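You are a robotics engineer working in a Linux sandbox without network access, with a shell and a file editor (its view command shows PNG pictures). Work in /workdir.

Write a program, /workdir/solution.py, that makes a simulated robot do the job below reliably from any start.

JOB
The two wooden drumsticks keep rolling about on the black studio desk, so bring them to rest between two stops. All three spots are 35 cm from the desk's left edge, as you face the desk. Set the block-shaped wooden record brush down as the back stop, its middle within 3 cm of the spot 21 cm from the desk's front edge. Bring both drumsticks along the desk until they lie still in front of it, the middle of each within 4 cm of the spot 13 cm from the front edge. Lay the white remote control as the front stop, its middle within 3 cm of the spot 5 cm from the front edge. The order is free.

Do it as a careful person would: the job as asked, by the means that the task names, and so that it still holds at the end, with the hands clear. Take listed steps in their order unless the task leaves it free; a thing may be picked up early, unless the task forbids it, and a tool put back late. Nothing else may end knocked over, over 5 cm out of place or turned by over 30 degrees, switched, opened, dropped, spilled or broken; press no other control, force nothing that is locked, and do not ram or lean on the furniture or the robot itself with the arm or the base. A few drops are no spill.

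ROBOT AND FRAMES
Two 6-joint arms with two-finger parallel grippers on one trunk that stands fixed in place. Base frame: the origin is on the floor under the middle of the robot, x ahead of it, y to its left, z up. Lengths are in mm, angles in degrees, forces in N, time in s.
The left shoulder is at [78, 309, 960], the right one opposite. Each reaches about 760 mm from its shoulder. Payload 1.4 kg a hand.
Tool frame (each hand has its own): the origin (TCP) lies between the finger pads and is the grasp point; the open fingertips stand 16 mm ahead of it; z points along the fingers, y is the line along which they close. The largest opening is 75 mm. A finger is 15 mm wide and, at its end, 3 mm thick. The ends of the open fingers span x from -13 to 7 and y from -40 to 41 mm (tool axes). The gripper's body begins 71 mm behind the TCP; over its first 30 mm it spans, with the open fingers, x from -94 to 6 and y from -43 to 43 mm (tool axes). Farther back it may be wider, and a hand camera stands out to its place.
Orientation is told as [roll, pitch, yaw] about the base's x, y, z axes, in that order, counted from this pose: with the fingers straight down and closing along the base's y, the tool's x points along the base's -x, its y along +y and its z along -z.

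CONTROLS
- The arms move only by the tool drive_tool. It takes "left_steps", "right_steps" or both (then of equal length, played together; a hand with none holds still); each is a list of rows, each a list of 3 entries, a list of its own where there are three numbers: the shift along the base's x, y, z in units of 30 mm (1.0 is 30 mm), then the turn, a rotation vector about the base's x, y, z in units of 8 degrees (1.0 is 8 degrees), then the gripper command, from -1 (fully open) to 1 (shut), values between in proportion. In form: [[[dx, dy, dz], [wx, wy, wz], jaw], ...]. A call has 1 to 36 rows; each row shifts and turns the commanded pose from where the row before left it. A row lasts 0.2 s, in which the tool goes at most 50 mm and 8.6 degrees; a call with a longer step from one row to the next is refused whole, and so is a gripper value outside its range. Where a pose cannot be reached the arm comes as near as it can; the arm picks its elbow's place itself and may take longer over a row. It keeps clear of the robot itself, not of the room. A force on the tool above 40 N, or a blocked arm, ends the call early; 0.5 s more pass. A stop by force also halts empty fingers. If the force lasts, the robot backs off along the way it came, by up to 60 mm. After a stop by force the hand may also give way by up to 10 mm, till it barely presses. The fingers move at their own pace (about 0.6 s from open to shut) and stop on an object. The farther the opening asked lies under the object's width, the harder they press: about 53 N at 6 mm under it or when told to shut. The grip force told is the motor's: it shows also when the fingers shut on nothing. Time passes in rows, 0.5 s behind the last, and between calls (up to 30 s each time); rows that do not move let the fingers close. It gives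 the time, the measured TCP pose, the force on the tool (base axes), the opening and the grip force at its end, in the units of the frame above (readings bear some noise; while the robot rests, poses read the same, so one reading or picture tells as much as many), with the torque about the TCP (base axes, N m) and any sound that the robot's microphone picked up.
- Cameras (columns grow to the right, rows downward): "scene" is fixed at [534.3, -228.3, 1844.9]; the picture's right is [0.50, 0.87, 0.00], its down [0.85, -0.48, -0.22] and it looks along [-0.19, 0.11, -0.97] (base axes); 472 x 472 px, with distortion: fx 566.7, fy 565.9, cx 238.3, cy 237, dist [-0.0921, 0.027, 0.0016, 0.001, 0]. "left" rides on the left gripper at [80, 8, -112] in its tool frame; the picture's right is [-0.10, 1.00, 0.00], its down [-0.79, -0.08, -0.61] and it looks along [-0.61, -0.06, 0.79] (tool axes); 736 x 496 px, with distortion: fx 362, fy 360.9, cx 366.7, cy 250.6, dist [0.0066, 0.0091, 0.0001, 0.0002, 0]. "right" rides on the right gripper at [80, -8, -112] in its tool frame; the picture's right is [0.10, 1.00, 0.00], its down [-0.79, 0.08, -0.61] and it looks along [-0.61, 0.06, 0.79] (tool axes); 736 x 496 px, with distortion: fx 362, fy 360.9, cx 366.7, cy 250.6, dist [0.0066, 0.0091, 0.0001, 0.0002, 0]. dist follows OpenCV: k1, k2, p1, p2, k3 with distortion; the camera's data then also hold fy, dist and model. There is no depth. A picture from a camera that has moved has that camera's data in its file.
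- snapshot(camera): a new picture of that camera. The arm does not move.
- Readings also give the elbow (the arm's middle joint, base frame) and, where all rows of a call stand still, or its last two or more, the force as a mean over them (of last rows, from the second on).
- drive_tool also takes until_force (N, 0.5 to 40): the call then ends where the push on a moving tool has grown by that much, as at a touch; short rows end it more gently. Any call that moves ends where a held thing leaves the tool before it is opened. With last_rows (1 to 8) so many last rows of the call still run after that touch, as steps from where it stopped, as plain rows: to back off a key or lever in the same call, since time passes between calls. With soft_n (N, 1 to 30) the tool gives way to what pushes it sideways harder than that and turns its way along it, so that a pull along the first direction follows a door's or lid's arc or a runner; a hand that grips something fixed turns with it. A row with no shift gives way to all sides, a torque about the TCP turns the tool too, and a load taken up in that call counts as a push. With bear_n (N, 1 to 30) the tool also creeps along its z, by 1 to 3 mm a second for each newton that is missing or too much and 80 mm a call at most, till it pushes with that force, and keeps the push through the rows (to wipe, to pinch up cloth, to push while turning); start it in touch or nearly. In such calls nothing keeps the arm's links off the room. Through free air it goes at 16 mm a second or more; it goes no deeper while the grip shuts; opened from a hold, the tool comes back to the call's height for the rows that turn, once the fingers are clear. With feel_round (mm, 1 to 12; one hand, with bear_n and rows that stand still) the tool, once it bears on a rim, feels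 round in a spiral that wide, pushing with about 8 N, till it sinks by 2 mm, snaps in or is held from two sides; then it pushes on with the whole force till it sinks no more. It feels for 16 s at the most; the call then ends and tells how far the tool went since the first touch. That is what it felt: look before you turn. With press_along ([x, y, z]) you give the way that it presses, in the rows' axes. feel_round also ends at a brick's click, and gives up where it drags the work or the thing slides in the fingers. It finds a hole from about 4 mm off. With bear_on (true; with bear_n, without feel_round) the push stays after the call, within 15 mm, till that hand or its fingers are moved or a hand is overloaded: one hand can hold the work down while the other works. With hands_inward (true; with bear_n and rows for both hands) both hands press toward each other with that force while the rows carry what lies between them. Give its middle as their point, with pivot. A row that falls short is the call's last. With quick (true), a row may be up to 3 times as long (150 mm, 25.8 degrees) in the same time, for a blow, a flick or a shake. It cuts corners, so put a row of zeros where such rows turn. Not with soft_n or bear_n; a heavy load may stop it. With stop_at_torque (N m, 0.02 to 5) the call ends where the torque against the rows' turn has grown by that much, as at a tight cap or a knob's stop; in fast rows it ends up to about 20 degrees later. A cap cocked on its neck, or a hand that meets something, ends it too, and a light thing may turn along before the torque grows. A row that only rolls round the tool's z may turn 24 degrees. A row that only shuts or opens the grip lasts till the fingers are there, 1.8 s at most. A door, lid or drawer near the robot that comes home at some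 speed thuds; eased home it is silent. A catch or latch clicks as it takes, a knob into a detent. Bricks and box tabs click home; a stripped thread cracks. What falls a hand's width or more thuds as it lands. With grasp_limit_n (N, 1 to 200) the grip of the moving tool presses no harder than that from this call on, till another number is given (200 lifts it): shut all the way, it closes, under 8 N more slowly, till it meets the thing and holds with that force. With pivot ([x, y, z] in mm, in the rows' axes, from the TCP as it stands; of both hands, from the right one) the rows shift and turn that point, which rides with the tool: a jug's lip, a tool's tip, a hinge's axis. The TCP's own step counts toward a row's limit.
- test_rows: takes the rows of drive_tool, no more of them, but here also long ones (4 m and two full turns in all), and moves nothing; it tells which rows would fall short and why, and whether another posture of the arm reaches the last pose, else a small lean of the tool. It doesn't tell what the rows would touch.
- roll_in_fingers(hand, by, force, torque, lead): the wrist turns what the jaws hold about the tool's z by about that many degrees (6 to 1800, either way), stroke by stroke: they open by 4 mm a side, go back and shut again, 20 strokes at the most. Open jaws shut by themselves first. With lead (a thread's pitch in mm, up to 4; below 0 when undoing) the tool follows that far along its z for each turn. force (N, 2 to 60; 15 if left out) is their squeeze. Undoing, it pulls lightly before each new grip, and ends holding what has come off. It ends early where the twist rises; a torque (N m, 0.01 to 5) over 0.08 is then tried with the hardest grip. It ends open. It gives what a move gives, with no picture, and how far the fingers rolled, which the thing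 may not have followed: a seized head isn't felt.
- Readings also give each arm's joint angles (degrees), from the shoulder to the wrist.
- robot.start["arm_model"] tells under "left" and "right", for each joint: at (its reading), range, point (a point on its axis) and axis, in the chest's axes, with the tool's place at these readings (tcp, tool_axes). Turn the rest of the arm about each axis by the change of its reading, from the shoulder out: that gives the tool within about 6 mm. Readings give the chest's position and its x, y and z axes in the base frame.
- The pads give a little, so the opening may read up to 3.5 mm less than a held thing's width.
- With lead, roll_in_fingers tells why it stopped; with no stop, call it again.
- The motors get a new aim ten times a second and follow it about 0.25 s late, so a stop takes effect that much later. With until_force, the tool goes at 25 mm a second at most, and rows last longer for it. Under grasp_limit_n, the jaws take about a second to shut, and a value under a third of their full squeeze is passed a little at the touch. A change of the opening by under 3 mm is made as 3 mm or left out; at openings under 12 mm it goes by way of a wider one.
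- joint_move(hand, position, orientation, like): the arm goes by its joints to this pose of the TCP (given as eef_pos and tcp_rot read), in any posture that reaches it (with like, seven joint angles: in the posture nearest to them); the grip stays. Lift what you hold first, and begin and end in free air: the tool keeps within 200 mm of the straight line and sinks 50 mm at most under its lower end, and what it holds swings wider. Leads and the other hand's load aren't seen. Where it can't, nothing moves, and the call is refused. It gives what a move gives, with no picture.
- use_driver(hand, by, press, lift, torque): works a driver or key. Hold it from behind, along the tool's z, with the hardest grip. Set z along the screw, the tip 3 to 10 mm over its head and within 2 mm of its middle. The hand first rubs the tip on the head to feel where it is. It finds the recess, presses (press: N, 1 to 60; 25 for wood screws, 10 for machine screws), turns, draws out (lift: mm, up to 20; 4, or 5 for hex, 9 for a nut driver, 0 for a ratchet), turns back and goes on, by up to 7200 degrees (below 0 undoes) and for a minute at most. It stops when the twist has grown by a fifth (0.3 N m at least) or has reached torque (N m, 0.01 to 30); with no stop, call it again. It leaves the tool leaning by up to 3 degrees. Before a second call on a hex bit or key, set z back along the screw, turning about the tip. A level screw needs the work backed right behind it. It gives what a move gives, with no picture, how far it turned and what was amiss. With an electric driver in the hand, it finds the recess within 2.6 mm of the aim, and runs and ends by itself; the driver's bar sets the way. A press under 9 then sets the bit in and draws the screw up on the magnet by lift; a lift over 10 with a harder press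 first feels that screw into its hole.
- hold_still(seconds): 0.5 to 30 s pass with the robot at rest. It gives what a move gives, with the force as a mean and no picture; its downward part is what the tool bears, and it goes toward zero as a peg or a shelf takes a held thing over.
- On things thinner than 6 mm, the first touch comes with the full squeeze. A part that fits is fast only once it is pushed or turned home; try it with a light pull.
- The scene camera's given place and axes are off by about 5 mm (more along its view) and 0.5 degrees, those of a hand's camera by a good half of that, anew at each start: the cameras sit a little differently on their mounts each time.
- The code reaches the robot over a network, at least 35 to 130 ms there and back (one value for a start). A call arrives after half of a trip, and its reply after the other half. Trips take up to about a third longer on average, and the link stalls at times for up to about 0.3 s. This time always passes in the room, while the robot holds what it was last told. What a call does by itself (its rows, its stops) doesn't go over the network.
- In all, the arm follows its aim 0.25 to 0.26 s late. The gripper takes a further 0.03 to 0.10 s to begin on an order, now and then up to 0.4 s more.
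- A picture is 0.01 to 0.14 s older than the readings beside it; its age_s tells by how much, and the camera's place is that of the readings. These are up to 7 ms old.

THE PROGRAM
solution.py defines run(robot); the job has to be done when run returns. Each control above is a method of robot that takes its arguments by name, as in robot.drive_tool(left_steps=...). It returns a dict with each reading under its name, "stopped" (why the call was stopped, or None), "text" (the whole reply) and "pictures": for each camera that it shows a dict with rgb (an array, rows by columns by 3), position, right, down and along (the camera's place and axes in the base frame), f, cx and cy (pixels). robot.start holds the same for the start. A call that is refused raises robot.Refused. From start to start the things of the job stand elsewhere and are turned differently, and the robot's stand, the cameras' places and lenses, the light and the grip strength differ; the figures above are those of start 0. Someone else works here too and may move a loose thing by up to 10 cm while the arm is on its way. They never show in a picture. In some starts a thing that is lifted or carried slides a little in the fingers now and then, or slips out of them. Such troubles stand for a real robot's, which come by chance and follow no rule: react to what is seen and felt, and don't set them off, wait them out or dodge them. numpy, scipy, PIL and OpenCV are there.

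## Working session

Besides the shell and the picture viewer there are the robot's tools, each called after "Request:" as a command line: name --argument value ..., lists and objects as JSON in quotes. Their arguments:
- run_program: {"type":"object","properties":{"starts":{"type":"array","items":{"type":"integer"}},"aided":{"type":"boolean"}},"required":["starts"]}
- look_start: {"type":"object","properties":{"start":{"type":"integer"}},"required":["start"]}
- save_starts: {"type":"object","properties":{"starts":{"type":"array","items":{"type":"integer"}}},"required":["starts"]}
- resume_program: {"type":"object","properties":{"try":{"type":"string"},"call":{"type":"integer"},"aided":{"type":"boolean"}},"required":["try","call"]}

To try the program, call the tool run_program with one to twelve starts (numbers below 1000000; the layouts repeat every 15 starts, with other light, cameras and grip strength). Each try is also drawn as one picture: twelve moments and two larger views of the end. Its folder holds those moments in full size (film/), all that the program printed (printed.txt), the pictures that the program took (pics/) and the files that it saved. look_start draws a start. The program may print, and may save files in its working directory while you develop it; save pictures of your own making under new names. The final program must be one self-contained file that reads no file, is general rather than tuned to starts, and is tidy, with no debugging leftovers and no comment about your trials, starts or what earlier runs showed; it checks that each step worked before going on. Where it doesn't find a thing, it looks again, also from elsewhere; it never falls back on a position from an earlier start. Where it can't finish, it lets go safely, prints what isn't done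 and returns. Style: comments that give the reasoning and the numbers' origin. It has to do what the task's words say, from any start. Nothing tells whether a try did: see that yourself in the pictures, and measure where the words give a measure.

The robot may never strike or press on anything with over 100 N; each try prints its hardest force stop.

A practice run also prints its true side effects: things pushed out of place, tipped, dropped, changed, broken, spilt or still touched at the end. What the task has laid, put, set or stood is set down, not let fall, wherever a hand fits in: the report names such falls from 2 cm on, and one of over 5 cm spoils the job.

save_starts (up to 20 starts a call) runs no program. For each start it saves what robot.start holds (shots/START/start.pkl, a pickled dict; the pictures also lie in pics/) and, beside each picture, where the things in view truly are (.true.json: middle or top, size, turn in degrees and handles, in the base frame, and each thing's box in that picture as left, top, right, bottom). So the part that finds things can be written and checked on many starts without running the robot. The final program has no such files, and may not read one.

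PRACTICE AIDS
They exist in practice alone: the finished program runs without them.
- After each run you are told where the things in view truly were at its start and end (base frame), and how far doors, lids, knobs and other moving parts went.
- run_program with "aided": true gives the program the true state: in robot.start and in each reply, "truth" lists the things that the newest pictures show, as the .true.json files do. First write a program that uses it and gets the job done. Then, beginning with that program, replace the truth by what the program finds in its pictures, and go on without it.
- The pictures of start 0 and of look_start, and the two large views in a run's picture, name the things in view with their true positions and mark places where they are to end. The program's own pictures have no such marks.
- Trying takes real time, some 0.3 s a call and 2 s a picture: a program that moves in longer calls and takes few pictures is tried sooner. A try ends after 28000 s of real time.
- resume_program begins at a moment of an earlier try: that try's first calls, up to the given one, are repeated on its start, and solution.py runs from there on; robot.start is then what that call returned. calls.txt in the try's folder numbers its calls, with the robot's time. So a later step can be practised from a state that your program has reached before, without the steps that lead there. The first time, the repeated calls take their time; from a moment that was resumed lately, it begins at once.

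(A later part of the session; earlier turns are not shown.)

Request:
run_program --starts '[1029,1030,1031,1032,1033,1034,1035]'

```text
start 1029: the program ran to its end; ended at 209 s after 120 calls; force stops 0; side effects: none; picture: runs/029_start1029/film.png
truly, at the start (base frame, mm): velvet brush middle [500.0, -79.0, 795.0], turned -90.0 degrees; studio desk top [490.0, -520.0, 780.0], turned -90.0 degrees; drumstick middle [440.0, -275.0, 787.0], turned -86.0 degrees; drumstick middle [385.0, -293.0, 787.0], turned -90.0 degrees; remote control middle [392.0, 220.0, 787.0], turned -160.0 degrees; remote control pink key middle [395.0, 178.0, 794.0], slid to -0.0 (shut 0.0, open 1.0); remote control brightness two key middle [389.0, 195.0, 794.0], slid to -0.0 (shut 0.0, open 1.0); remote control blue key middle [406.0, 182.0, 794.0], slid to -0.0 (shut 0.0, open 1.0); remote control brightness five key middle [383.0, 212.0, 794.0], slid to -0.0 (shut 0.0, open 1.0); remote control brightness one key middle [400.0, 199.0, 794.0], slid to -0.0 (shut 0.0, open 1.0); remote control teal key middle [417.0, 186.0, 794.0], slid to -0.0 (shut 0.0, open 1.0); remote control brightness four key middle [393.0, 216.0, 794.0], slid to -0.0 (shut 0.0, open 1.0); remote control brightness eight key middle [376.0, 229.0, 794.0], slid to -0.0 (shut 0.0, open 1.0); remote control white key middle [410.0, 203.0, 794.0], slid to -0.0 (shut 0.0, open 1.0); remote control brightness seven key middle [387.0, 233.0, 794.0], slid to -0.0 (shut 0.0, open 1.0); remote control brightness three key middle [404.0, 220.0, 794.0], slid to -0.0 (shut 0.0, open 1.0)
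truly, at the end (base frame, mm): velvet brush middle [551.0, -52.0, 795.0], turned -89.0 degrees; studio desk top [490.0, -520.0, 780.0], turned -90.0 degrees; drumstick middle [496.0, -58.0, 787.0], turned -90.0 degrees; drumstick middle [460.0, -60.0, 787.0], turned -90.0 degrees; remote control middle [401.0, -52.0, 787.0], turned -180.0 degrees; music keyboard low g key middle [376.0, -415.0, 643.0], turned to -0.0 degrees (shut 0.0, open 4.0); music keyboard low a key middle [376.0, -439.0, 643.0], turned to -0.0 degrees (shut 0.0, open 4.0); music keyboard low d key middle [376.0, -345.0, 643.0], turned to -0.0 degrees (shut 0.0, open 4.0); music keyboard low f key middle [383.0, -390.0, 643.0], turned to -0.0 degrees (shut 0.0, open 4.0); music keyboard low e key middle [383.0, -370.0, 643.0], turned to -0.0 degrees (shut 0.0, open 4.0); music keyboard low b key middle [383.0, -464.0, 643.0], turned to -0.0 degrees (shut 0.0, open 4.0); music keyboard low c key middle [383.0, -320.0, 643.0], turned to -0.0 degrees (shut 0.0, open 4.0); music keyboard middle c key middle [383.0, -484.0, 643.0], turned to -0.0 degrees (shut 0.0, open 4.0); music keyboard middle d key middle [376.0, -509.0, 643.0], turned to -0.0 degrees (shut 0.0, open 4.0); music keyboard low f sharp key middle [415.0, -404.0, 649.0], turned to -0.0 degrees (shut 0.0, open 4.0); music keyboard lowest b key middle [383.0, -299.0, 643.0], turned to -0.0 degrees (shut 0.0, open 4.0)
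truly, parts that move: remote control pink key slides from 0 (shut) to 1 (open) mm: -0 at the start, -0 to -0 on the way, -0 at the end; remote control brightness two key slides from 0 (shut) to 1 (open) mm: -0 at the start, -0 to -0 on the way, -0 at the end; remote control blue key slides from 0 (shut) to 1 (open) mm: -0 at the start, -0 to -0 on the way, -0 at the end; remote control brightness five key slides from 0 (shut) to 1 (open) mm: -0 at the start, -0 to -0 on the way, -0 at the end; remote control brightness one key slides from 0 (shut) to 1 (open) mm: -0 at the start, -0 to -0 on the way, -0 at the end; remote control teal key slides from 0 (shut) to 1 (open) mm: -0 at the start, -0 to -0 on the way, -0 at the end; remote control brightness four key slides from 0 (shut) to 1 (open) mm: -0 at the start, -0 to -0 on the way, -0 at the end; remote control brightness eight key slides from 0 (shut) to 1 (open) mm: -0 at the start, -0 to -0 on the way, -0 at the end
Done: record brush 13 mm from its spot.
Done: drumstick 13 mm from its spot.
Done: drumstick 24 mm from its spot.
Done: remote control 4 mm from its spot.

start 1030: the program ran to its end; ended at 285 s after 179 calls; force stops 0; side effects: none; picture: runs/029_start1030/film.png
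truly, at the start (base frame, mm): velvet brush middle [373.0, -40.0, 795.0], turned -90.0 degrees; studio desk top [490.0, -570.0, 780.0], turned -90.0 degrees; drumstick middle [430.0, -342.0, 787.0], turned -90.0 degrees; drumstick middle [383.0, -335.0, 787.0], turned -95.0 degrees; remote control middle [417.0, 120.0, 787.0], turned -160.0 degrees; remote control brightness eight key middle [401.0, 129.0, 794.0], slid to -0.0 (shut 0.0, open 1.0); remote control brightness seven key middle [412.0, 133.0, 794.0], slid to -0.0 (shut 0.0, open 1.0); remote control brightness six key middle [423.0, 137.0, 794.0], slid to -0.0 (shut 0.0, open 1.0); remote control brightness five key middle [408.0, 112.0, 794.0], slid to -0.0 (shut 0.0, open 1.0); remote control brightness four key middle [418.0, 116.0, 794.0], slid to -0.0 (shut 0.0, open 1.0); remote control brightness three key middle [429.0, 120.0, 794.0], slid to -0.0 (shut 0.0, open 1.0); music keyboard lowest d key middle [376.0, -230.0, 643.0], turned to -0.0 degrees (shut 0.0, open 4.0); music keyboard lowest e key middle [383.0, -255.0, 643.0], turned to -0.0 degrees (shut 0.0, open 4.0); music keyboard lowest f key middle [383.0, -276.0, 643.0], turned to -0.0 degrees (shut 0.0, open 4.0); music keyboard lowest g key middle [376.0, -301.0, 643.0], turned to -0.0 degrees (shut 0.0, open 4.0); music keyboard lowest d sharp key middle [415.0, -242.0, 649.0], turned to -0.0 degrees (shut 0.0, open 4.0)
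truly, at the end (base frame, mm): velvet brush middle [561.0, -97.0, 795.0], turned -92.0 degrees; studio desk top [490.0, -570.0, 780.0], turned -90.0 degrees; drumstick middle [490.0, -103.0, 787.0], turned -90.0 degrees; drumstick middle [458.0, -102.0, 787.0], turned -90.0 degrees; remote control middle [400.0, -102.0, 787.0], turned -180.0 degrees; remote control pink key middle [388.0, -142.0, 794.0], slid to -0.0 (shut 0.0, open 1.0); remote control blue key middle [400.0, -142.0, 794.0], slid to -0.0 (shut 0.0, open 1.0); remote control brightness two key middle [388.0, -124.0, 794.0], slid to -0.0 (shut 0.0, open 1.0); remote control teal key middle [411.0, -142.0, 794.0], slid to -0.0 (shut 0.0, open 1.0); music keyboard low d key middle [376.0, -395.0, 643.0], turned to -0.0 degrees (shut 0.0, open 4.0); remote control brightness one key middle [400.0, -124.0, 794.0], slid to -0.0 (shut 0.0, open 1.0); music keyboard low e key middle [383.0, -420.0, 643.0], turned to -0.0 degrees (shut 0.0, open 4.0); music keyboard low g key middle [376.0, -465.0, 643.0], turned to -0.0 degrees (shut 0.0, open 4.0); music keyboard low c key middle [383.0, -370.0, 643.0], turned to -0.0 degrees (shut 0.0, open 4.0); music keyboard low f key middle [383.0, -440.0, 643.0], turned to -0.0 degrees (shut 0.0, open 4.0); music keyboard lowest a key middle [376.0, -324.0, 643.0], turned to -0.0 degrees (shut 0.0, open 4.0)
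truly, parts that move: remote control brightness eight key slides from 0 (shut) to 1 (open) mm: -0 at the start, -0 to -0 on the way, -0 at the end; remote control brightness seven key slides from 0 (shut) to 1 (open) mm: -0 at the start, -0 to -0 on the way, -0 at the end; remote control brightness six key slides from 0 (shut) to 1 (open) mm: -0 at the start, -0 to -0 on the way, -0 at the end; remote control brightness five key slides from 0 (shut) to 1 (open) mm: -0 at the start, -0 to -0 on the way, -0 at the end; remote control brightness four key slides from 0 (shut) to 1 (open) mm: -0 at the start, -0 to -0 on the way, -0 at the end; remote control brightness three key slides from 0 (shut) to 1 (open) mm: -0 at the start, -0 to -0 on the way, -0 at the end; music keyboard lowest d key turns from 0 (shut) to 4 (open) degrees: -0 at the start, -0 to -0 on the way, -0 at the end; music keyboard lowest e key turns from 0 (shut) to 4 (open) degrees: -0 at the start, -0 to -0 on the way, -0 at the end
Moving the record brush: the record brush is no longer where it was seen; looking again.
Moving the record brush: the record brush is no longer where it was seen; looking again.
Done: record brush 6 mm from its spot.
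Done: drumstick 9 mm from its spot.
Done: drumstick 25 mm from its spot.
Done: remote control 4 mm from its spot.

start 1031: the program ran to its end; ended at 215 s after 133 calls; force stops 0; side effects: none; picture: runs/029_start1031/film.png
truly, at the start (base frame, mm): velvet brush middle [513.0, 72.0, 795.0], turned -90.0 degrees; studio desk top [490.0, -520.0, 780.0], turned -90.0 degrees; drumstick middle [430.0, -293.0, 787.0], turned -90.0 degrees; drumstick middle [366.0, -239.0, 787.0], turned 93.0 degrees; remote control middle [378.0, 178.0, 787.0], turned -160.0 degrees; remote control brightness seven key middle [373.0, 191.0, 794.0], slid to -0.0 (shut 0.0, open 1.0); remote control brightness eight key middle [362.0, 187.0, 794.0], slid to -0.0 (shut 0.0, open 1.0); remote control brightness six key middle [384.0, 195.0, 794.0], slid to -0.0 (shut 0.0, open 1.0); remote control brightness four key middle [379.0, 174.0, 794.0], slid to -0.0 (shut 0.0, open 1.0); remote control brightness five key middle [369.0, 170.0, 794.0], slid to -0.0 (shut 0.0, open 1.0); remote control brightness three key middle [390.0, 178.0, 794.0], slid to -0.0 (shut 0.0, open 1.0); remote control brightness one key middle [386.0, 157.0, 794.0], slid to -0.0 (shut 0.0, open 1.0); remote control brightness two key middle [375.0, 153.0, 794.0], slid to -0.0 (shut 0.0, open 1.0); remote control white key middle [396.0, 161.0, 794.0], slid to -0.0 (shut 0.0, open 1.0); remote control blue key middle [392.0, 140.0, 794.0], slid to -0.0 (shut 0.0, open 1.0); remote control pink key middle [381.0, 136.0, 794.0], slid to -0.0 (shut 0.0, open 1.0)
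truly, at the end (base frame, mm): velvet brush middle [543.0, -46.0, 795.0], turned -88.0 degrees; studio desk top [490.0, -520.0, 780.0], turned -90.0 degrees; drumstick middle [486.0, -47.0, 787.0], turned -90.0 degrees; drumstick middle [451.0, -47.0, 787.0], turned 91.0 degrees; remote control middle [391.0, -56.0, 787.0], turned -179.0 degrees; music keyboard low g key middle [376.0, -415.0, 643.0], turned to -0.0 degrees (shut 0.0, open 4.0); music keyboard low a key middle [376.0, -439.0, 643.0], turned to -0.0 degrees (shut 0.0, open 4.0); music keyboard low d key middle [376.0, -345.0, 643.0], turned to -0.0 degrees (shut 0.0, open 4.0); music keyboard low f key middle [383.0, -390.0, 643.0], turned to -0.0 degrees (shut 0.0, open 4.0); music keyboard low e key middle [383.0, -370.0, 643.0], turned to -0.0 degrees (shut 0.0, open 4.0); music keyboard low b key middle [383.0, -464.0, 643.0], turned to -0.0 degrees (shut 0.0, open 4.0); music keyboard middle c key middle [383.0, -484.0, 643.0], turned to -0.0 degrees (shut 0.0, open 4.0); music keyboard low c key middle [383.0, -320.0, 643.0], turned to -0.0 degrees (shut 0.0, open 4.0); remote control pink key middle [380.0, -97.0, 794.0], slid to -0.0 (shut 0.0, open 1.0); music keyboard middle d key middle [376.0, -509.0, 643.0], turned to -0.0 degrees (shut 0.0, open 4.0); music keyboard low f sharp key middle [415.0, -404.0, 649.0], turned to -0.0 degrees (shut 0.0, open 4.0)
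truly, parts that move: remote control brightness seven key slides from 0 (shut) to 1 (open) mm: -0 at the start, -0 to -0 on the way, -0 at the end; remote control brightness eight key slides from 0 (shut) to 1 (open) mm: -0 at the start, -0 to -0 on the way, -0 at the end; remote control brightness six key slides from 0 (shut) to 1 (open) mm: -0 at the start, -0 to -0 on the way, -0 at the end; remote control brightness four key slides from 0 (shut) to 1 (open) mm: -0 at the start, -0 to -0 on the way, -0 at the end; remote control brightness five key slides from 0 (shut) to 1 (open) mm: -0 at the start, -0 to -0 on the way, -0 at the end; remote control brightness three key slides from 0 (shut) to 1 (open) mm: -0 at the start, -0 to -0 on the way, -0 at the end; remote control brightness one key slides from 0 (shut) to 1 (open) mm: -0 at the start, -0 to -0 on the way, -0 at the end; remote control brightness two key slides from 0 (shut) to 1 (open) mm: -0 at the start, -0 to -0 on the way, -0 at the end
Moving the record brush: the record brush is no longer where it was seen; looking again.
Done: record brush 18 mm from its spot.
Done: drumstick 9 mm from its spot.
Done: drumstick 30 mm from its spot.
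Done: remote control 12 mm from its spot.

start 1032: the program ran to its end; ended at 281 s after 176 calls; force stops 0; side effects: none; picture: runs/029_start1032/film.png
truly, at the start (base frame, mm): velvet brush middle [532.0, -41.0, 795.0], turned -90.0 degrees; studio desk top [490.0, -570.0, 780.0], turned -90.0 degrees; drumstick middle [446.0, -315.0, 787.0], turned 83.0 degrees; drumstick middle [385.0, -343.0, 787.0], turned -90.0 degrees; remote control middle [389.0, 139.0, 787.0], turned -160.0 degrees; remote control pink key middle [392.0, 97.0, 794.0], slid to -0.0 (shut 0.0, open 1.0); remote control brightness two key middle [386.0, 114.0, 794.0], slid to -0.0 (shut 0.0, open 1.0); remote control blue key middle [403.0, 101.0, 794.0], slid to -0.0 (shut 0.0, open 1.0); remote control brightness one key middle [397.0, 118.0, 794.0], slid to -0.0 (shut 0.0, open 1.0); remote control brightness eight key middle [373.0, 148.0, 794.0], slid to -0.0 (shut 0.0, open 1.0); remote control teal key middle [414.0, 105.0, 794.0], slid to -0.0 (shut 0.0, open 1.0); remote control white key middle [407.0, 122.0, 794.0], slid to -0.0 (shut 0.0, open 1.0); remote control brightness seven key middle [384.0, 152.0, 794.0], slid to -0.0 (shut 0.0, open 1.0); remote control brightness three key middle [401.0, 139.0, 794.0], slid to -0.0 (shut 0.0, open 1.0); remote control brightness six key middle [395.0, 156.0, 794.0], slid to -0.0 (shut 0.0, open 1.0); music keyboard lowest d key middle [376.0, -230.0, 643.0], turned to -0.0 degrees (shut 0.0, open 4.0)
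truly, at the end (base frame, mm): velvet brush middle [559.0, -104.0, 795.0], turned -86.0 degrees; studio desk top [490.0, -570.0, 780.0], turned -90.0 degrees; drumstick middle [491.0, -114.0, 787.0], turned 90.0 degrees; drumstick middle [456.0, -112.0, 787.0], turned -90.0 degrees; remote control middle [398.0, -112.0, 787.0], turned -179.0 degrees; remote control pink key middle [387.0, -152.0, 794.0], slid to -0.0 (shut 0.0, open 1.0); remote control blue key middle [398.0, -152.0, 794.0], slid to -0.0 (shut 0.0, open 1.0); remote control brightness two key middle [386.0, -134.0, 794.0], slid to -0.0 (shut 0.0, open 1.0); remote control teal key middle [410.0, -151.0, 794.0], slid to -0.0 (shut 0.0, open 1.0); remote control brightness one key middle [398.0, -134.0, 794.0], slid to -0.0 (shut 0.0, open 1.0); remote control brightness five key middle [386.0, -116.0, 794.0], slid to -0.0 (shut 0.0, open 1.0); remote control white key middle [409.0, -133.0, 794.0], slid to -0.0 (shut 0.0, open 1.0); remote control brightness four key middle [398.0, -116.0, 794.0], slid to -0.0 (shut 0.0, open 1.0); music keyboard low d key middle [376.0, -395.0, 643.0], turned to -0.0 degrees (shut 0.0, open 4.0); remote control brightness eight key middle [386.0, -98.0, 794.0], slid to -0.0 (shut 0.0, open 1.0); remote control brightness three key middle [409.0, -115.0, 794.0], slid to -0.0 (shut 0.0, open 1.0)
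truly, parts that move: remote control pink key slides from 0 (shut) to 1 (open) mm: -0 at the start, -0 to -0 on the way, -0 at the end; remote control brightness two key slides from 0 (shut) to 1 (open) mm: -0 at the start, -0 to -0 on the way, -0 at the end; remote control blue key slides from 0 (shut) to 1 (open) mm: -0 at the start, -0 to -0 on the way, -0 at the end; remote control brightness one key slides from 0 (shut) to 1 (open) mm: -0 at the start, -0 to -0 on the way, -0 at the end; remote control brightness eight key slides from 0 (shut) to 1 (open) mm: -0 at the start, -0 to -0 on the way, -0 at the end; remote control teal key slides from 0 (shut) to 1 (open) mm: -0 at the start, -0 to -0 on the way, -0 at the end; remote control white key slides from 0 (shut) to 1 (open) mm: -0 at the start, -0 to -0 on the way, -0 at the end; remote control brightness seven key slides from 0 (shut) to 1 (open) mm: -0 at the start, -0 to -0 on the way, -0 at the end
Done: record brush 8 mm from its spot.
Done: drumstick 9 mm from its spot.
Done: drumstick 27 mm from its spot.
Done: remote control 6 mm from its spot.

start 1033: the program ran to its end; ended at 202 s after 118 calls; force stops 0; side effects: none; picture: runs/029_start1033/film.png
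truly, at the start (base frame, mm): velvet brush middle [473.0, 67.0, 795.0], turned -90.0 degrees; studio desk top [490.0, -520.0, 780.0], turned -90.0 degrees; drumstick middle [439.0, -253.0, 787.0], turned 98.0 degrees; drumstick middle [385.0, -293.0, 787.0], turned -90.0 degrees; remote control middle [379.0, 146.0, 787.0], turned -160.0 degrees; remote control brightness six key middle [385.0, 163.0, 794.0], slid to -0.0 (shut 0.0, open 1.0); remote control brightness seven key middle [374.0, 159.0, 794.0], slid to -0.0 (shut 0.0, open 1.0); remote control brightness eight key middle [363.0, 155.0, 794.0], slid to -0.0 (shut 0.0, open 1.0); remote control brightness three key middle [391.0, 146.0, 794.0], slid to -0.0 (shut 0.0, open 1.0); remote control brightness four key middle [380.0, 142.0, 794.0], slid to -0.0 (shut 0.0, open 1.0); remote control brightness five key middle [370.0, 138.0, 794.0], slid to -0.0 (shut 0.0, open 1.0); music keyboard lowest g key middle [376.0, -251.0, 643.0], turned to -0.0 degrees (shut 0.0, open 4.0); music keyboard lowest f key middle [383.0, -226.0, 643.0], turned to -0.0 degrees (shut 0.0, open 4.0); music keyboard lowest f sharp key middle [415.0, -239.0, 649.0], turned to -0.0 degrees (shut 0.0, open 4.0); music keyboard lowest e key middle [383.0, -205.0, 643.0], turned to -0.0 degrees (shut 0.0, open 4.0); music keyboard lowest a key middle [376.0, -274.0, 643.0], turned to -0.0 degrees (shut 0.0, open 4.0)
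truly, at the end (base frame, mm): velvet brush middle [549.0, -47.0, 795.0], turned -88.0 degrees; studio desk top [490.0, -520.0, 780.0], turned -90.0 degrees; drumstick middle [496.0, -47.0, 787.0], turned 90.0 degrees; drumstick middle [457.0, -53.0, 787.0], turned -90.0 degrees; remote control middle [396.0, -60.0, 787.0], turned -180.0 degrees; music keyboard low g key middle [376.0, -415.0, 643.0], turned to -0.0 degrees (shut 0.0, open 4.0); music keyboard low a key middle [376.0, -439.0, 643.0], turned to -0.0 degrees (shut 0.0, open 4.0); music keyboard low d key middle [376.0, -345.0, 643.0], turned to -0.0 degrees (shut 0.0, open 4.0); music keyboard low f key middle [383.0, -390.0, 643.0], turned to -0.0 degrees (shut 0.0, open 4.0); music keyboard low e key middle [383.0, -370.0, 643.0], turned to -0.0 degrees (shut 0.0, open 4.0); music keyboard low b key middle [383.0, -464.0, 643.0], turned to -0.0 degrees (shut 0.0, open 4.0); music keyboard low c key middle [383.0, -320.0, 643.0], turned to -0.0 degrees (shut 0.0, open 4.0); remote control pink key middle [385.0, -100.0, 794.0], slid to -0.0 (shut 0.0, open 1.0); music keyboard middle c key middle [383.0, -484.0, 643.0], turned to -0.0 degrees (shut 0.0, open 4.0); music keyboard middle d key middle [376.0, -509.0, 643.0], turned to -0.0 degrees (shut 0.0, open 4.0); music keyboard lowest b key middle [383.0, -299.0, 643.0], turned to -0.0 degrees (shut 0.0, open 4.0)
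truly, parts that move: remote control brightness six key slides from 0 (shut) to 1 (open) mm: -0 at the start, -0 to -0 on the way, -0 at the end; remote control brightness seven key slides from 0 (shut) to 1 (open) mm: -0 at the start, -0 to -0 on the way, -0 at the end; remote control brightness eight key slides from 0 (shut) to 1 (open) mm: -0 at the start, -0 to -0 on the way, -0 at the end; remote control brightness three key slides from 0 (shut) to 1 (open) mm: -0 at the start, -0 to -0 on the way, -0 at the end; remote control brightness four key slides from 0 (shut) to 1 (open) mm: -0 at the start, -0 to -0 on the way, -0 at the end; remote control brightness five key slides from 0 (shut) to 1 (open) mm: -0 at the start, -0 to -0 on the way, -0 at the end; music keyboard lowest g key turns from 0 (shut) to 4 (open) degrees: -0 at the start, -0 to -0 on the way, -0 at the end; music keyboard lowest f key turns from 0 (shut) to 4 (open) degrees: -0 at the start, -0 to -0 on the way, -0 at the end
Done: record brush 15 mm from its spot.
Done: drumstick 15 mm from its spot.
Done: drumstick 26 mm from its spot.
Done: remote control 11 mm from its spot.

start 1034: the program ran to its end; ended at 244 s after 151 calls; force stops 0; side effects: none; picture: runs/029_start1034/film.png
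truly, at the start (base frame, mm): velvet brush middle [473.0, -85.0, 795.0], turned -90.0 degrees; studio desk top [490.0, -520.0, 780.0], turned -90.0 degrees; drumstick middle [430.0, -293.0, 787.0], turned -90.0 degrees; drumstick middle [384.0, -257.0, 787.0], turned 89.0 degrees; remote control middle [410.0, 183.0, 787.0], turned -160.0 degrees; remote control brightness two key middle [407.0, 158.0, 794.0], slid to -0.0 (shut 0.0, open 1.0); remote control brightness five key middle [401.0, 175.0, 794.0], slid to -0.0 (shut 0.0, open 1.0); remote control brightness one key middle [418.0, 162.0, 794.0], slid to -0.0 (shut 0.0, open 1.0); remote control brightness eight key middle [394.0, 192.0, 794.0], slid to -0.0 (shut 0.0, open 1.0); remote control brightness four key middle [411.0, 179.0, 794.0], slid to -0.0 (shut 0.0, open 1.0); remote control white key middle [428.0, 166.0, 794.0], slid to -0.0 (shut 0.0, open 1.0); remote control brightness seven key middle [405.0, 196.0, 794.0], slid to -0.0 (shut 0.0, open 1.0); remote control brightness three key middle [422.0, 183.0, 794.0], slid to -0.0 (shut 0.0, open 1.0); remote control brightness six key middle [416.0, 200.0, 794.0], slid to -0.0 (shut 0.0, open 1.0); music keyboard lowest a key middle [376.0, -274.0, 643.0], turned to -0.0 degrees (shut 0.0, open 4.0); music keyboard lowest g sharp key middle [415.0, -263.0, 649.0], turned to -0.0 degrees (shut 0.0, open 4.0)
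truly, at the end (base frame, mm): velvet brush middle [558.0, -54.0, 795.0], turned -88.0 degrees; studio desk top [490.0, -520.0, 780.0], turned -90.0 degrees; drumstick middle [495.0, -55.0, 787.0], turned -90.0 degrees; drumstick middle [464.0, -55.0, 787.0], turned 90.0 degrees; remote control middle [394.0, -56.0, 787.0], turned -180.0 degrees; music keyboard low g key middle [376.0, -415.0, 643.0], turned to -0.0 degrees (shut 0.0, open 4.0); music keyboard low a key middle [376.0, -439.0, 643.0], turned to -0.0 degrees (shut 0.0, open 4.0); music keyboard low d key middle [376.0, -345.0, 643.0], turned to -0.0 degrees (shut 0.0, open 4.0); music keyboard low f key middle [383.0, -390.0, 643.0], turned to -0.0 degrees (shut 0.0, open 4.0); music keyboard low e key middle [383.0, -370.0, 643.0], turned to -0.0 degrees (shut 0.0, open 4.0); music keyboard low b key middle [383.0, -464.0, 643.0], turned to -0.0 degrees (shut 0.0, open 4.0); music keyboard low c key middle [383.0, -320.0, 643.0], turned to -0.0 degrees (shut 0.0, open 4.0); music keyboard middle c key middle [383.0, -484.0, 643.0], turned to -0.0 degrees (shut 0.0, open 4.0); remote control pink key middle [383.0, -96.0, 794.0], slid to -0.0 (shut 0.0, open 1.0); music keyboard middle d key middle [376.0, -509.0, 643.0], turned to -0.0 degrees (shut 0.0, open 4.0); music keyboard lowest b key middle [383.0, -299.0, 643.0], turned to -0.0 degrees (shut 0.0, open 4.0)
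truly, parts that move: remote control brightness two key slides from 0 (shut) to 1 (open) mm: -0 at the start, -0 to -0 on the way, -0 at the end; remote control brightness five key slides from 0 (shut) to 1 (open) mm: -0 at the start, -0 to -0 on the way, -0 at the end; remote control brightness one key slides from 0 (shut) to 1 (open) mm: -0 at the start, -0 to -0 on the way, -0 at the end; remote control brightness eight key slides from 0 (shut) to 1 (open) mm: -0 at the start, -0 to -0 on the way, -0 at the end; remote control brightness four key slides from 0 (shut) to 1 (open) mm: -0 at the start, -0 to -0 on the way, -0 at the end; remote control white key slides from 0 (shut) to 1 (open) mm: -0 at the start, -0 to -0 on the way, -0 at the end; remote control brightness seven key slides from 0 (shut) to 1 (open) mm: -0 at the start, -0 to -0 on the way, -0 at the end; remote control brightness three key slides from 0 (shut) to 1 (open) mm: -0 at the start, -0 to -0 on the way, -0 at the end
Done: record brush 8 mm from its spot.
Done: drumstick 10 mm from its spot.
Done: drumstick 22 mm from its spot.
Done: remote control 11 mm from its spot.

start 1035: the program ran to its end; ended at 244 s after 143 calls; force stops 0; side effects: none; picture: runs/029_start1035/film.png
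truly, at the start (base frame, mm): velvet brush middle [530.0, 21.0, 795.0], turned -90.0 degrees; studio desk top [490.0, -520.0, 780.0], turned -90.0 degrees; drumstick middle [430.0, -293.0, 787.0], turned -90.0 degrees; drumstick middle [385.0, -293.0, 787.0], turned -90.0 degrees; remote control middle [414.0, 173.0, 787.0], turned -160.0 degrees; music keyboard lowest d sharp key middle [415.0, -192.0, 649.0], turned to -0.0 degrees (shut 0.0, open 4.0); music keyboard lowest c sharp key middle [415.0, -169.0, 649.0], turned to -0.0 degrees (shut 0.0, open 4.0); music keyboard lowest d key middle [376.0, -180.0, 643.0], turned to -0.0 degrees (shut 0.0, open 4.0); music keyboard lowest e key middle [383.0, -205.0, 643.0], turned to -0.0 degrees (shut 0.0, open 4.0); music keyboard lowest c key middle [383.0, -155.0, 643.0], turned to -0.0 degrees (shut 0.0, open 4.0); music keyboard lowest f key middle [383.0, -226.0, 643.0], turned to -0.0 degrees (shut 0.0, open 4.0); music keyboard lowest f sharp key middle [415.0, -239.0, 649.0], turned to -0.0 degrees (shut 0.0, open 4.0); music keyboard lowest g key middle [376.0, -251.0, 643.0], turned to -0.0 degrees (shut 0.0, open 4.0); music keyboard lowest g sharp key middle [415.0, -263.0, 649.0], turned to -0.0 degrees (shut 0.0, open 4.0); music keyboard mod wheel middle [390.0, -113.0, 644.0], turned to -0.0 degrees (shut -40.0, open 40.0); key deck loop key middle [638.0, -109.0, 820.0], slid to -0.0 (shut 0.0, open 3.0)
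truly, at the end (base frame, mm): velvet brush middle [557.0, -52.0, 795.0], turned -90.0 degrees; studio desk top [490.0, -520.0, 780.0], turned -90.0 degrees; drumstick middle [496.0, -56.0, 787.0], turned -89.0 degrees; drumstick middle [460.0, -57.0, 787.0], turned -89.0 degrees; remote control middle [395.0, -52.0, 787.0], turned -180.0 degrees; music keyboard low g key middle [376.0, -415.0, 643.0], turned to -0.0 degrees (shut 0.0, open 4.0); music keyboard low a key middle [376.0, -439.0, 643.0], turned to -0.0 degrees (shut 0.0, open 4.0); music keyboard low d key middle [376.0, -345.0, 643.0], turned to -0.0 degrees (shut 0.0, open 4.0); music keyboard low f key middle [383.0, -390.0, 643.0], turned to -0.0 degrees (shut 0.0, open 4.0); music keyboard low e key middle [383.0, -370.0, 643.0], turned to -0.0 degrees (shut 0.0, open 4.0); music keyboard low b key middle [383.0, -464.0, 643.0], turned to -0.0 degrees (shut 0.0, open 4.0); music keyboard middle c key middle [383.0, -484.0, 643.0], turned to -0.0 degrees (shut 0.0, open 4.0); music keyboard low c key middle [383.0, -320.0, 643.0], turned to -0.0 degrees (shut 0.0, open 4.0); music keyboard middle d key middle [376.0, -509.0, 643.0], turned to -0.0 degrees (shut 0.0, open 4.0); music keyboard low f sharp key middle [415.0, -404.0, 649.0], turned to -0.0 degrees (shut 0.0, open 4.0); music keyboard low g sharp key middle [415.0, -427.0, 649.0], turned to -0.0 degrees (shut 0.0, open 4.0)
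truly, parts that move: music keyboard lowest d sharp key turns from 0 (shut) to 4 (open) degrees: -0 at the start, -0 to -0 on the way, -0 at the end; music keyboard lowest c sharp key turns from 0 (shut) to 4 (open) degrees: -0 at the start, -0 to -0 on the way, -0 at the end; music keyboard lowest d key turns from 0 (shut) to 4 (open) degrees: -0 at the start, -0 to -0 on the way, -0 at the end; music keyboard lowest e key turns from 0 (shut) to 4 (open) degrees: -0 at the start, -0 to -0 on the way, -0 at the end; music keyboard lowest c key turns from 0 (shut) to 4 (open) degrees: -0 at the start, -0 to -0 on the way, -0 at the end; music keyboard lowest f key turns from 0 (shut) to 4 (open) degrees: -0 at the start, -0 to -0 on the way, -0 at the end; music keyboard lowest f sharp key turns from 0 (shut) to 4 (open) degrees: -0 at the start, -0 to -0 on the way, -0 at the end; music keyboard lowest g key turns from 0 (shut) to 4 (open) degrees: -0 at the start, -0 to -0 on the way, -0 at the end
Moving the remote control: the remote control is no longer where it was seen; looking again.
Done: record brush 6 mm from its spot.
Done: drumstick 14 mm from its spot.
Done: drumstick 23 mm from its spot.
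Done: remote control 9 mm from its spot.
```

```bash
cd /workdir && md5sum solution.py clean_v3.py && wc -l solution.py && ls runs | tail -30
```

```text
5ed409fc8f5c39b86a3a32f547102977  solution.py
5ed409fc8f5c39b86a3a32f547102977  clean_v3.py
1065 solution.py
024_start315
024_start319
025_start1013
025_start1014
025_start1015
025_start1016
025_start1017
025_start1018
025_start1019
025_start1020
026_start1018
027_start323
027_start326
027_start327
027_start328
028_start1021
028_start1022
028_start1023
028_start1024
028_start1025
028_start1026
028_start1027
028_start1028
029_start1029
029_start1030
029_start1031
029_start1032
029_start1033
029_start1034
029_start1035
```

View /workdir/runs/028_start1026/film.png

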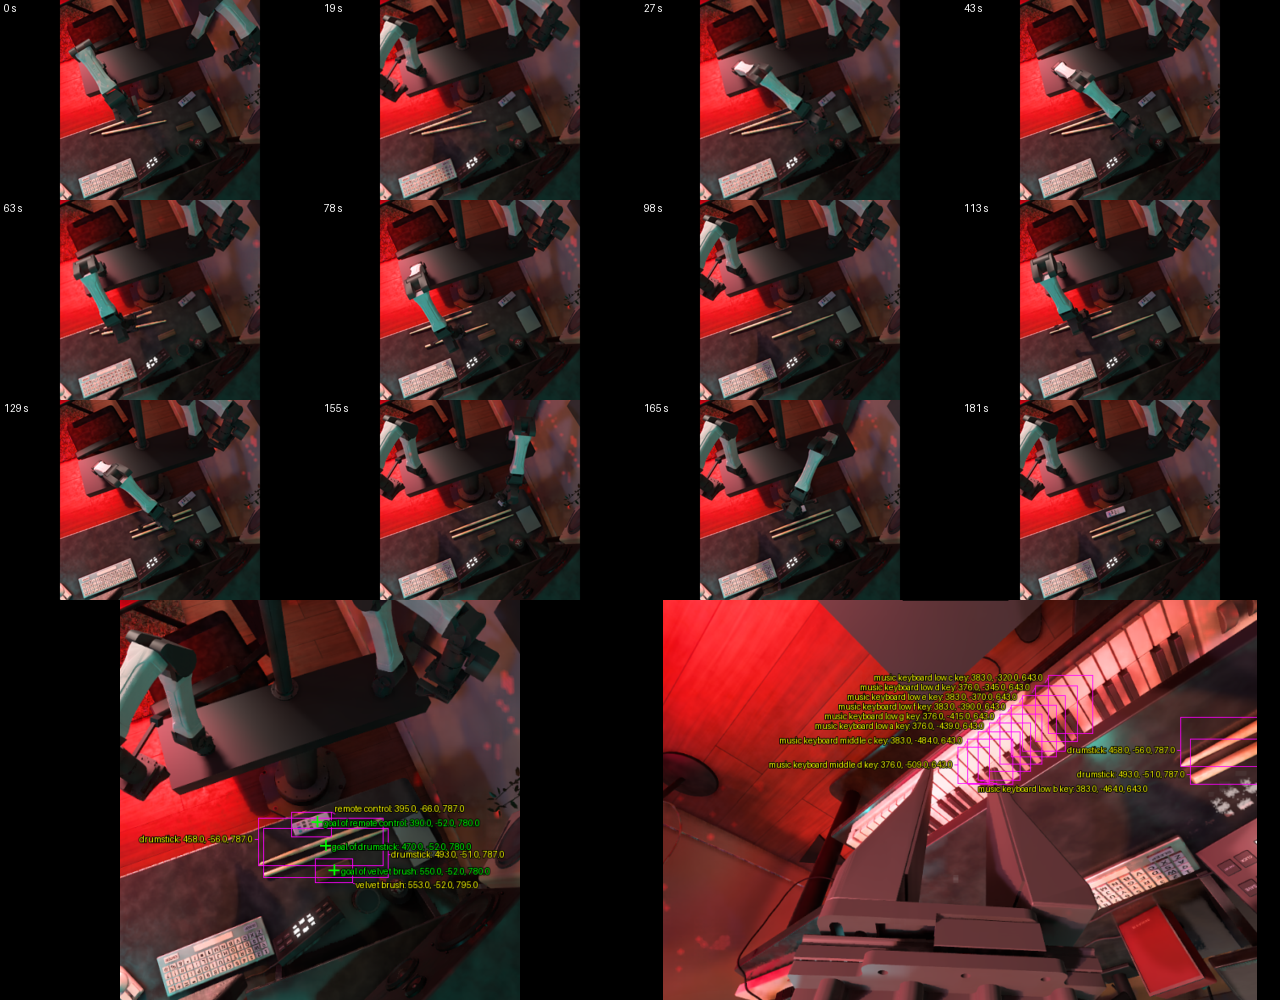

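View /workdir/runs/029_start1035/film.png

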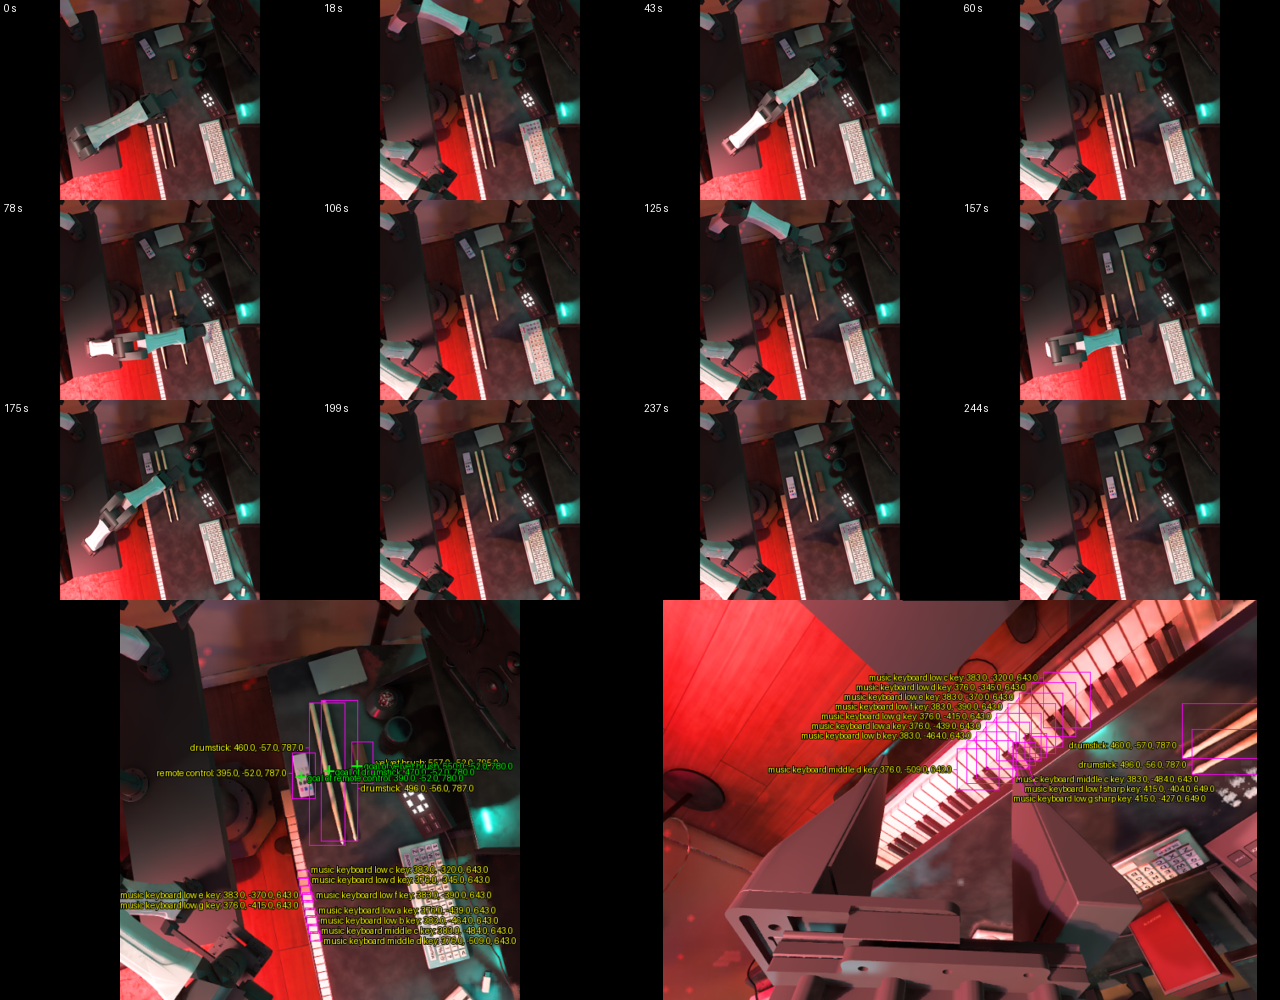

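```bash
cd /workdir && for s in 1030 1031 1035; do echo "== $s"; ls runs/029_start$s; cat runs/029_start$s/printed.txt; done; for d in runs/028_* runs/029_*; do echo "== $d"; cat $d/printed.txt | head -20; done
```

```text
== 1030
calls.txt
film
film.png
pics
printed.txt
solution.py
Moving the record brush: the record brush is no longer where it was seen; looking again.
Moving the record brush: the record brush is no longer where it was seen; looking again.
Done: record brush 6 mm from its spot.
Done: drumstick 9 mm from its spot.
Done: drumstick 25 mm from its spot.
Done: remote control 4 mm from its spot.
== 1031
calls.txt
film
film.png
pics
printed.txt
solution.py
Moving the record brush: the record brush is no longer where it was seen; looking again.
Done: record brush 18 mm from its spot.
Done: drumstick 9 mm from its spot.
Done: drumstick 30 mm from its spot.
Done: remote control 12 mm from its spot.
== 1035
calls.txt
film
film.png
pics
printed.txt
solution.py
Moving the remote control: the remote control is no longer where it was seen; looking again.
Done: record brush 6 mm from its spot.
Done: drumstick 14 mm from its spot.
Done: drumstick 23 mm from its spot.
Done: remote control 9 mm from its spot.
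== runs/028_start1021
Done: record brush 14 mm from its spot.
Done: drumstick 13 mm from its spot.
Done: drumstick 25 mm from its spot.
Done: remote control 14 mm from its spot.
== runs/028_start1022
Done: record brush 9 mm from its spot.
Done: drumstick 15 mm from its spot.
Done: drumstick 22 mm from its spot.
Done: remote control 6 mm from its spot.
== runs/028_start1023
Done: record brush 15 mm from its spot.
Done: drumstick 11 mm from its spot.
Done: drumstick 26 mm from its spot.
Done: remote control 7 mm from its spot.
== runs/028_start1024
Done: record brush 10 mm from its spot.
Done: drumstick 15 mm from its spot.
Done: drumstick 23 mm from its spot.
Done: remote control 3 mm from its spot.
== runs/028_start1025
Done: record brush 11 mm from its spot.
Done: drumstick 14 mm from its spot.
Done: drumstick 27 mm from its spot.
Done: remote control 2 mm from its spot.
== runs/028_start1026
Done: record brush 11 mm from its spot.
Done: drumstick 10 mm from its spot.
Done: drumstick 25 mm from its spot.
Done: remote control 14 mm from its spot.
== runs/028_start1027
Done: record brush 8 mm from its spot.
Done: drumstick 8 mm from its spot.
Done: drumstick 22 mm from its spot.
Done: remote control 7 mm from its spot.
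== runs/028_start1028
Done: record brush 16 mm from its spot.
Done: drumstick 13 mm from its spot.
Done: drumstick 22 mm from its spot.
Done: remote control 7 mm from its spot.
== runs/029_start1029
Done: record brush 13 mm from its spot.
Done: drumstick 13 mm from its spot.
Done: drumstick 24 mm from its spot.
Done: remote control 4 mm from its spot.
== runs/029_start1030
Moving the record brush: the record brush is no longer where it was seen; looking again.
Moving the record brush: the record brush is no longer where it was seen; looking again.
Done: record brush 6 mm from its spot.
Done: drumstick 9 mm from its spot.
Done: drumstick 25 mm from its spot.
Done: remote control 4 mm from its spot.
== runs/029_start1031
Moving the record brush: the record brush is no longer where it was seen; looking again.
Done: record brush 18 mm from its spot.
Done: drumstick 9 mm from its spot.
Done: drumstick 30 mm from its spot.
Done: remote control 12 mm from its spot.
== runs/029_start1032
Done: record brush 8 mm from its spot.
Done: drumstick 9 mm from its spot.
Done: drumstick 27 mm from its spot.
Done: remote control 6 mm from its spot.
== runs/029_start1033
Done: record brush 15 mm from its spot.
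Done: drumstick 15 mm from its spot.
Done: drumstick 26 mm from its spot.
Done: remote control 11 mm from its spot.
== runs/029_start1034
Done: record brush 8 mm from its spot.
Done: drumstick 10 mm from its spot.
Done: drumstick 22 mm from its spot.
Done: remote control 11 mm from its spot.
== runs/029_start1035
Moving the remote control: the remote control is no longer where it was seen; looking again.
Done: record brush 6 mm from its spot.
Done: drumstick 14 mm from its spot.
Done: drumstick 23 mm from its spot.
Done: remote control 9 mm from its spot.
```

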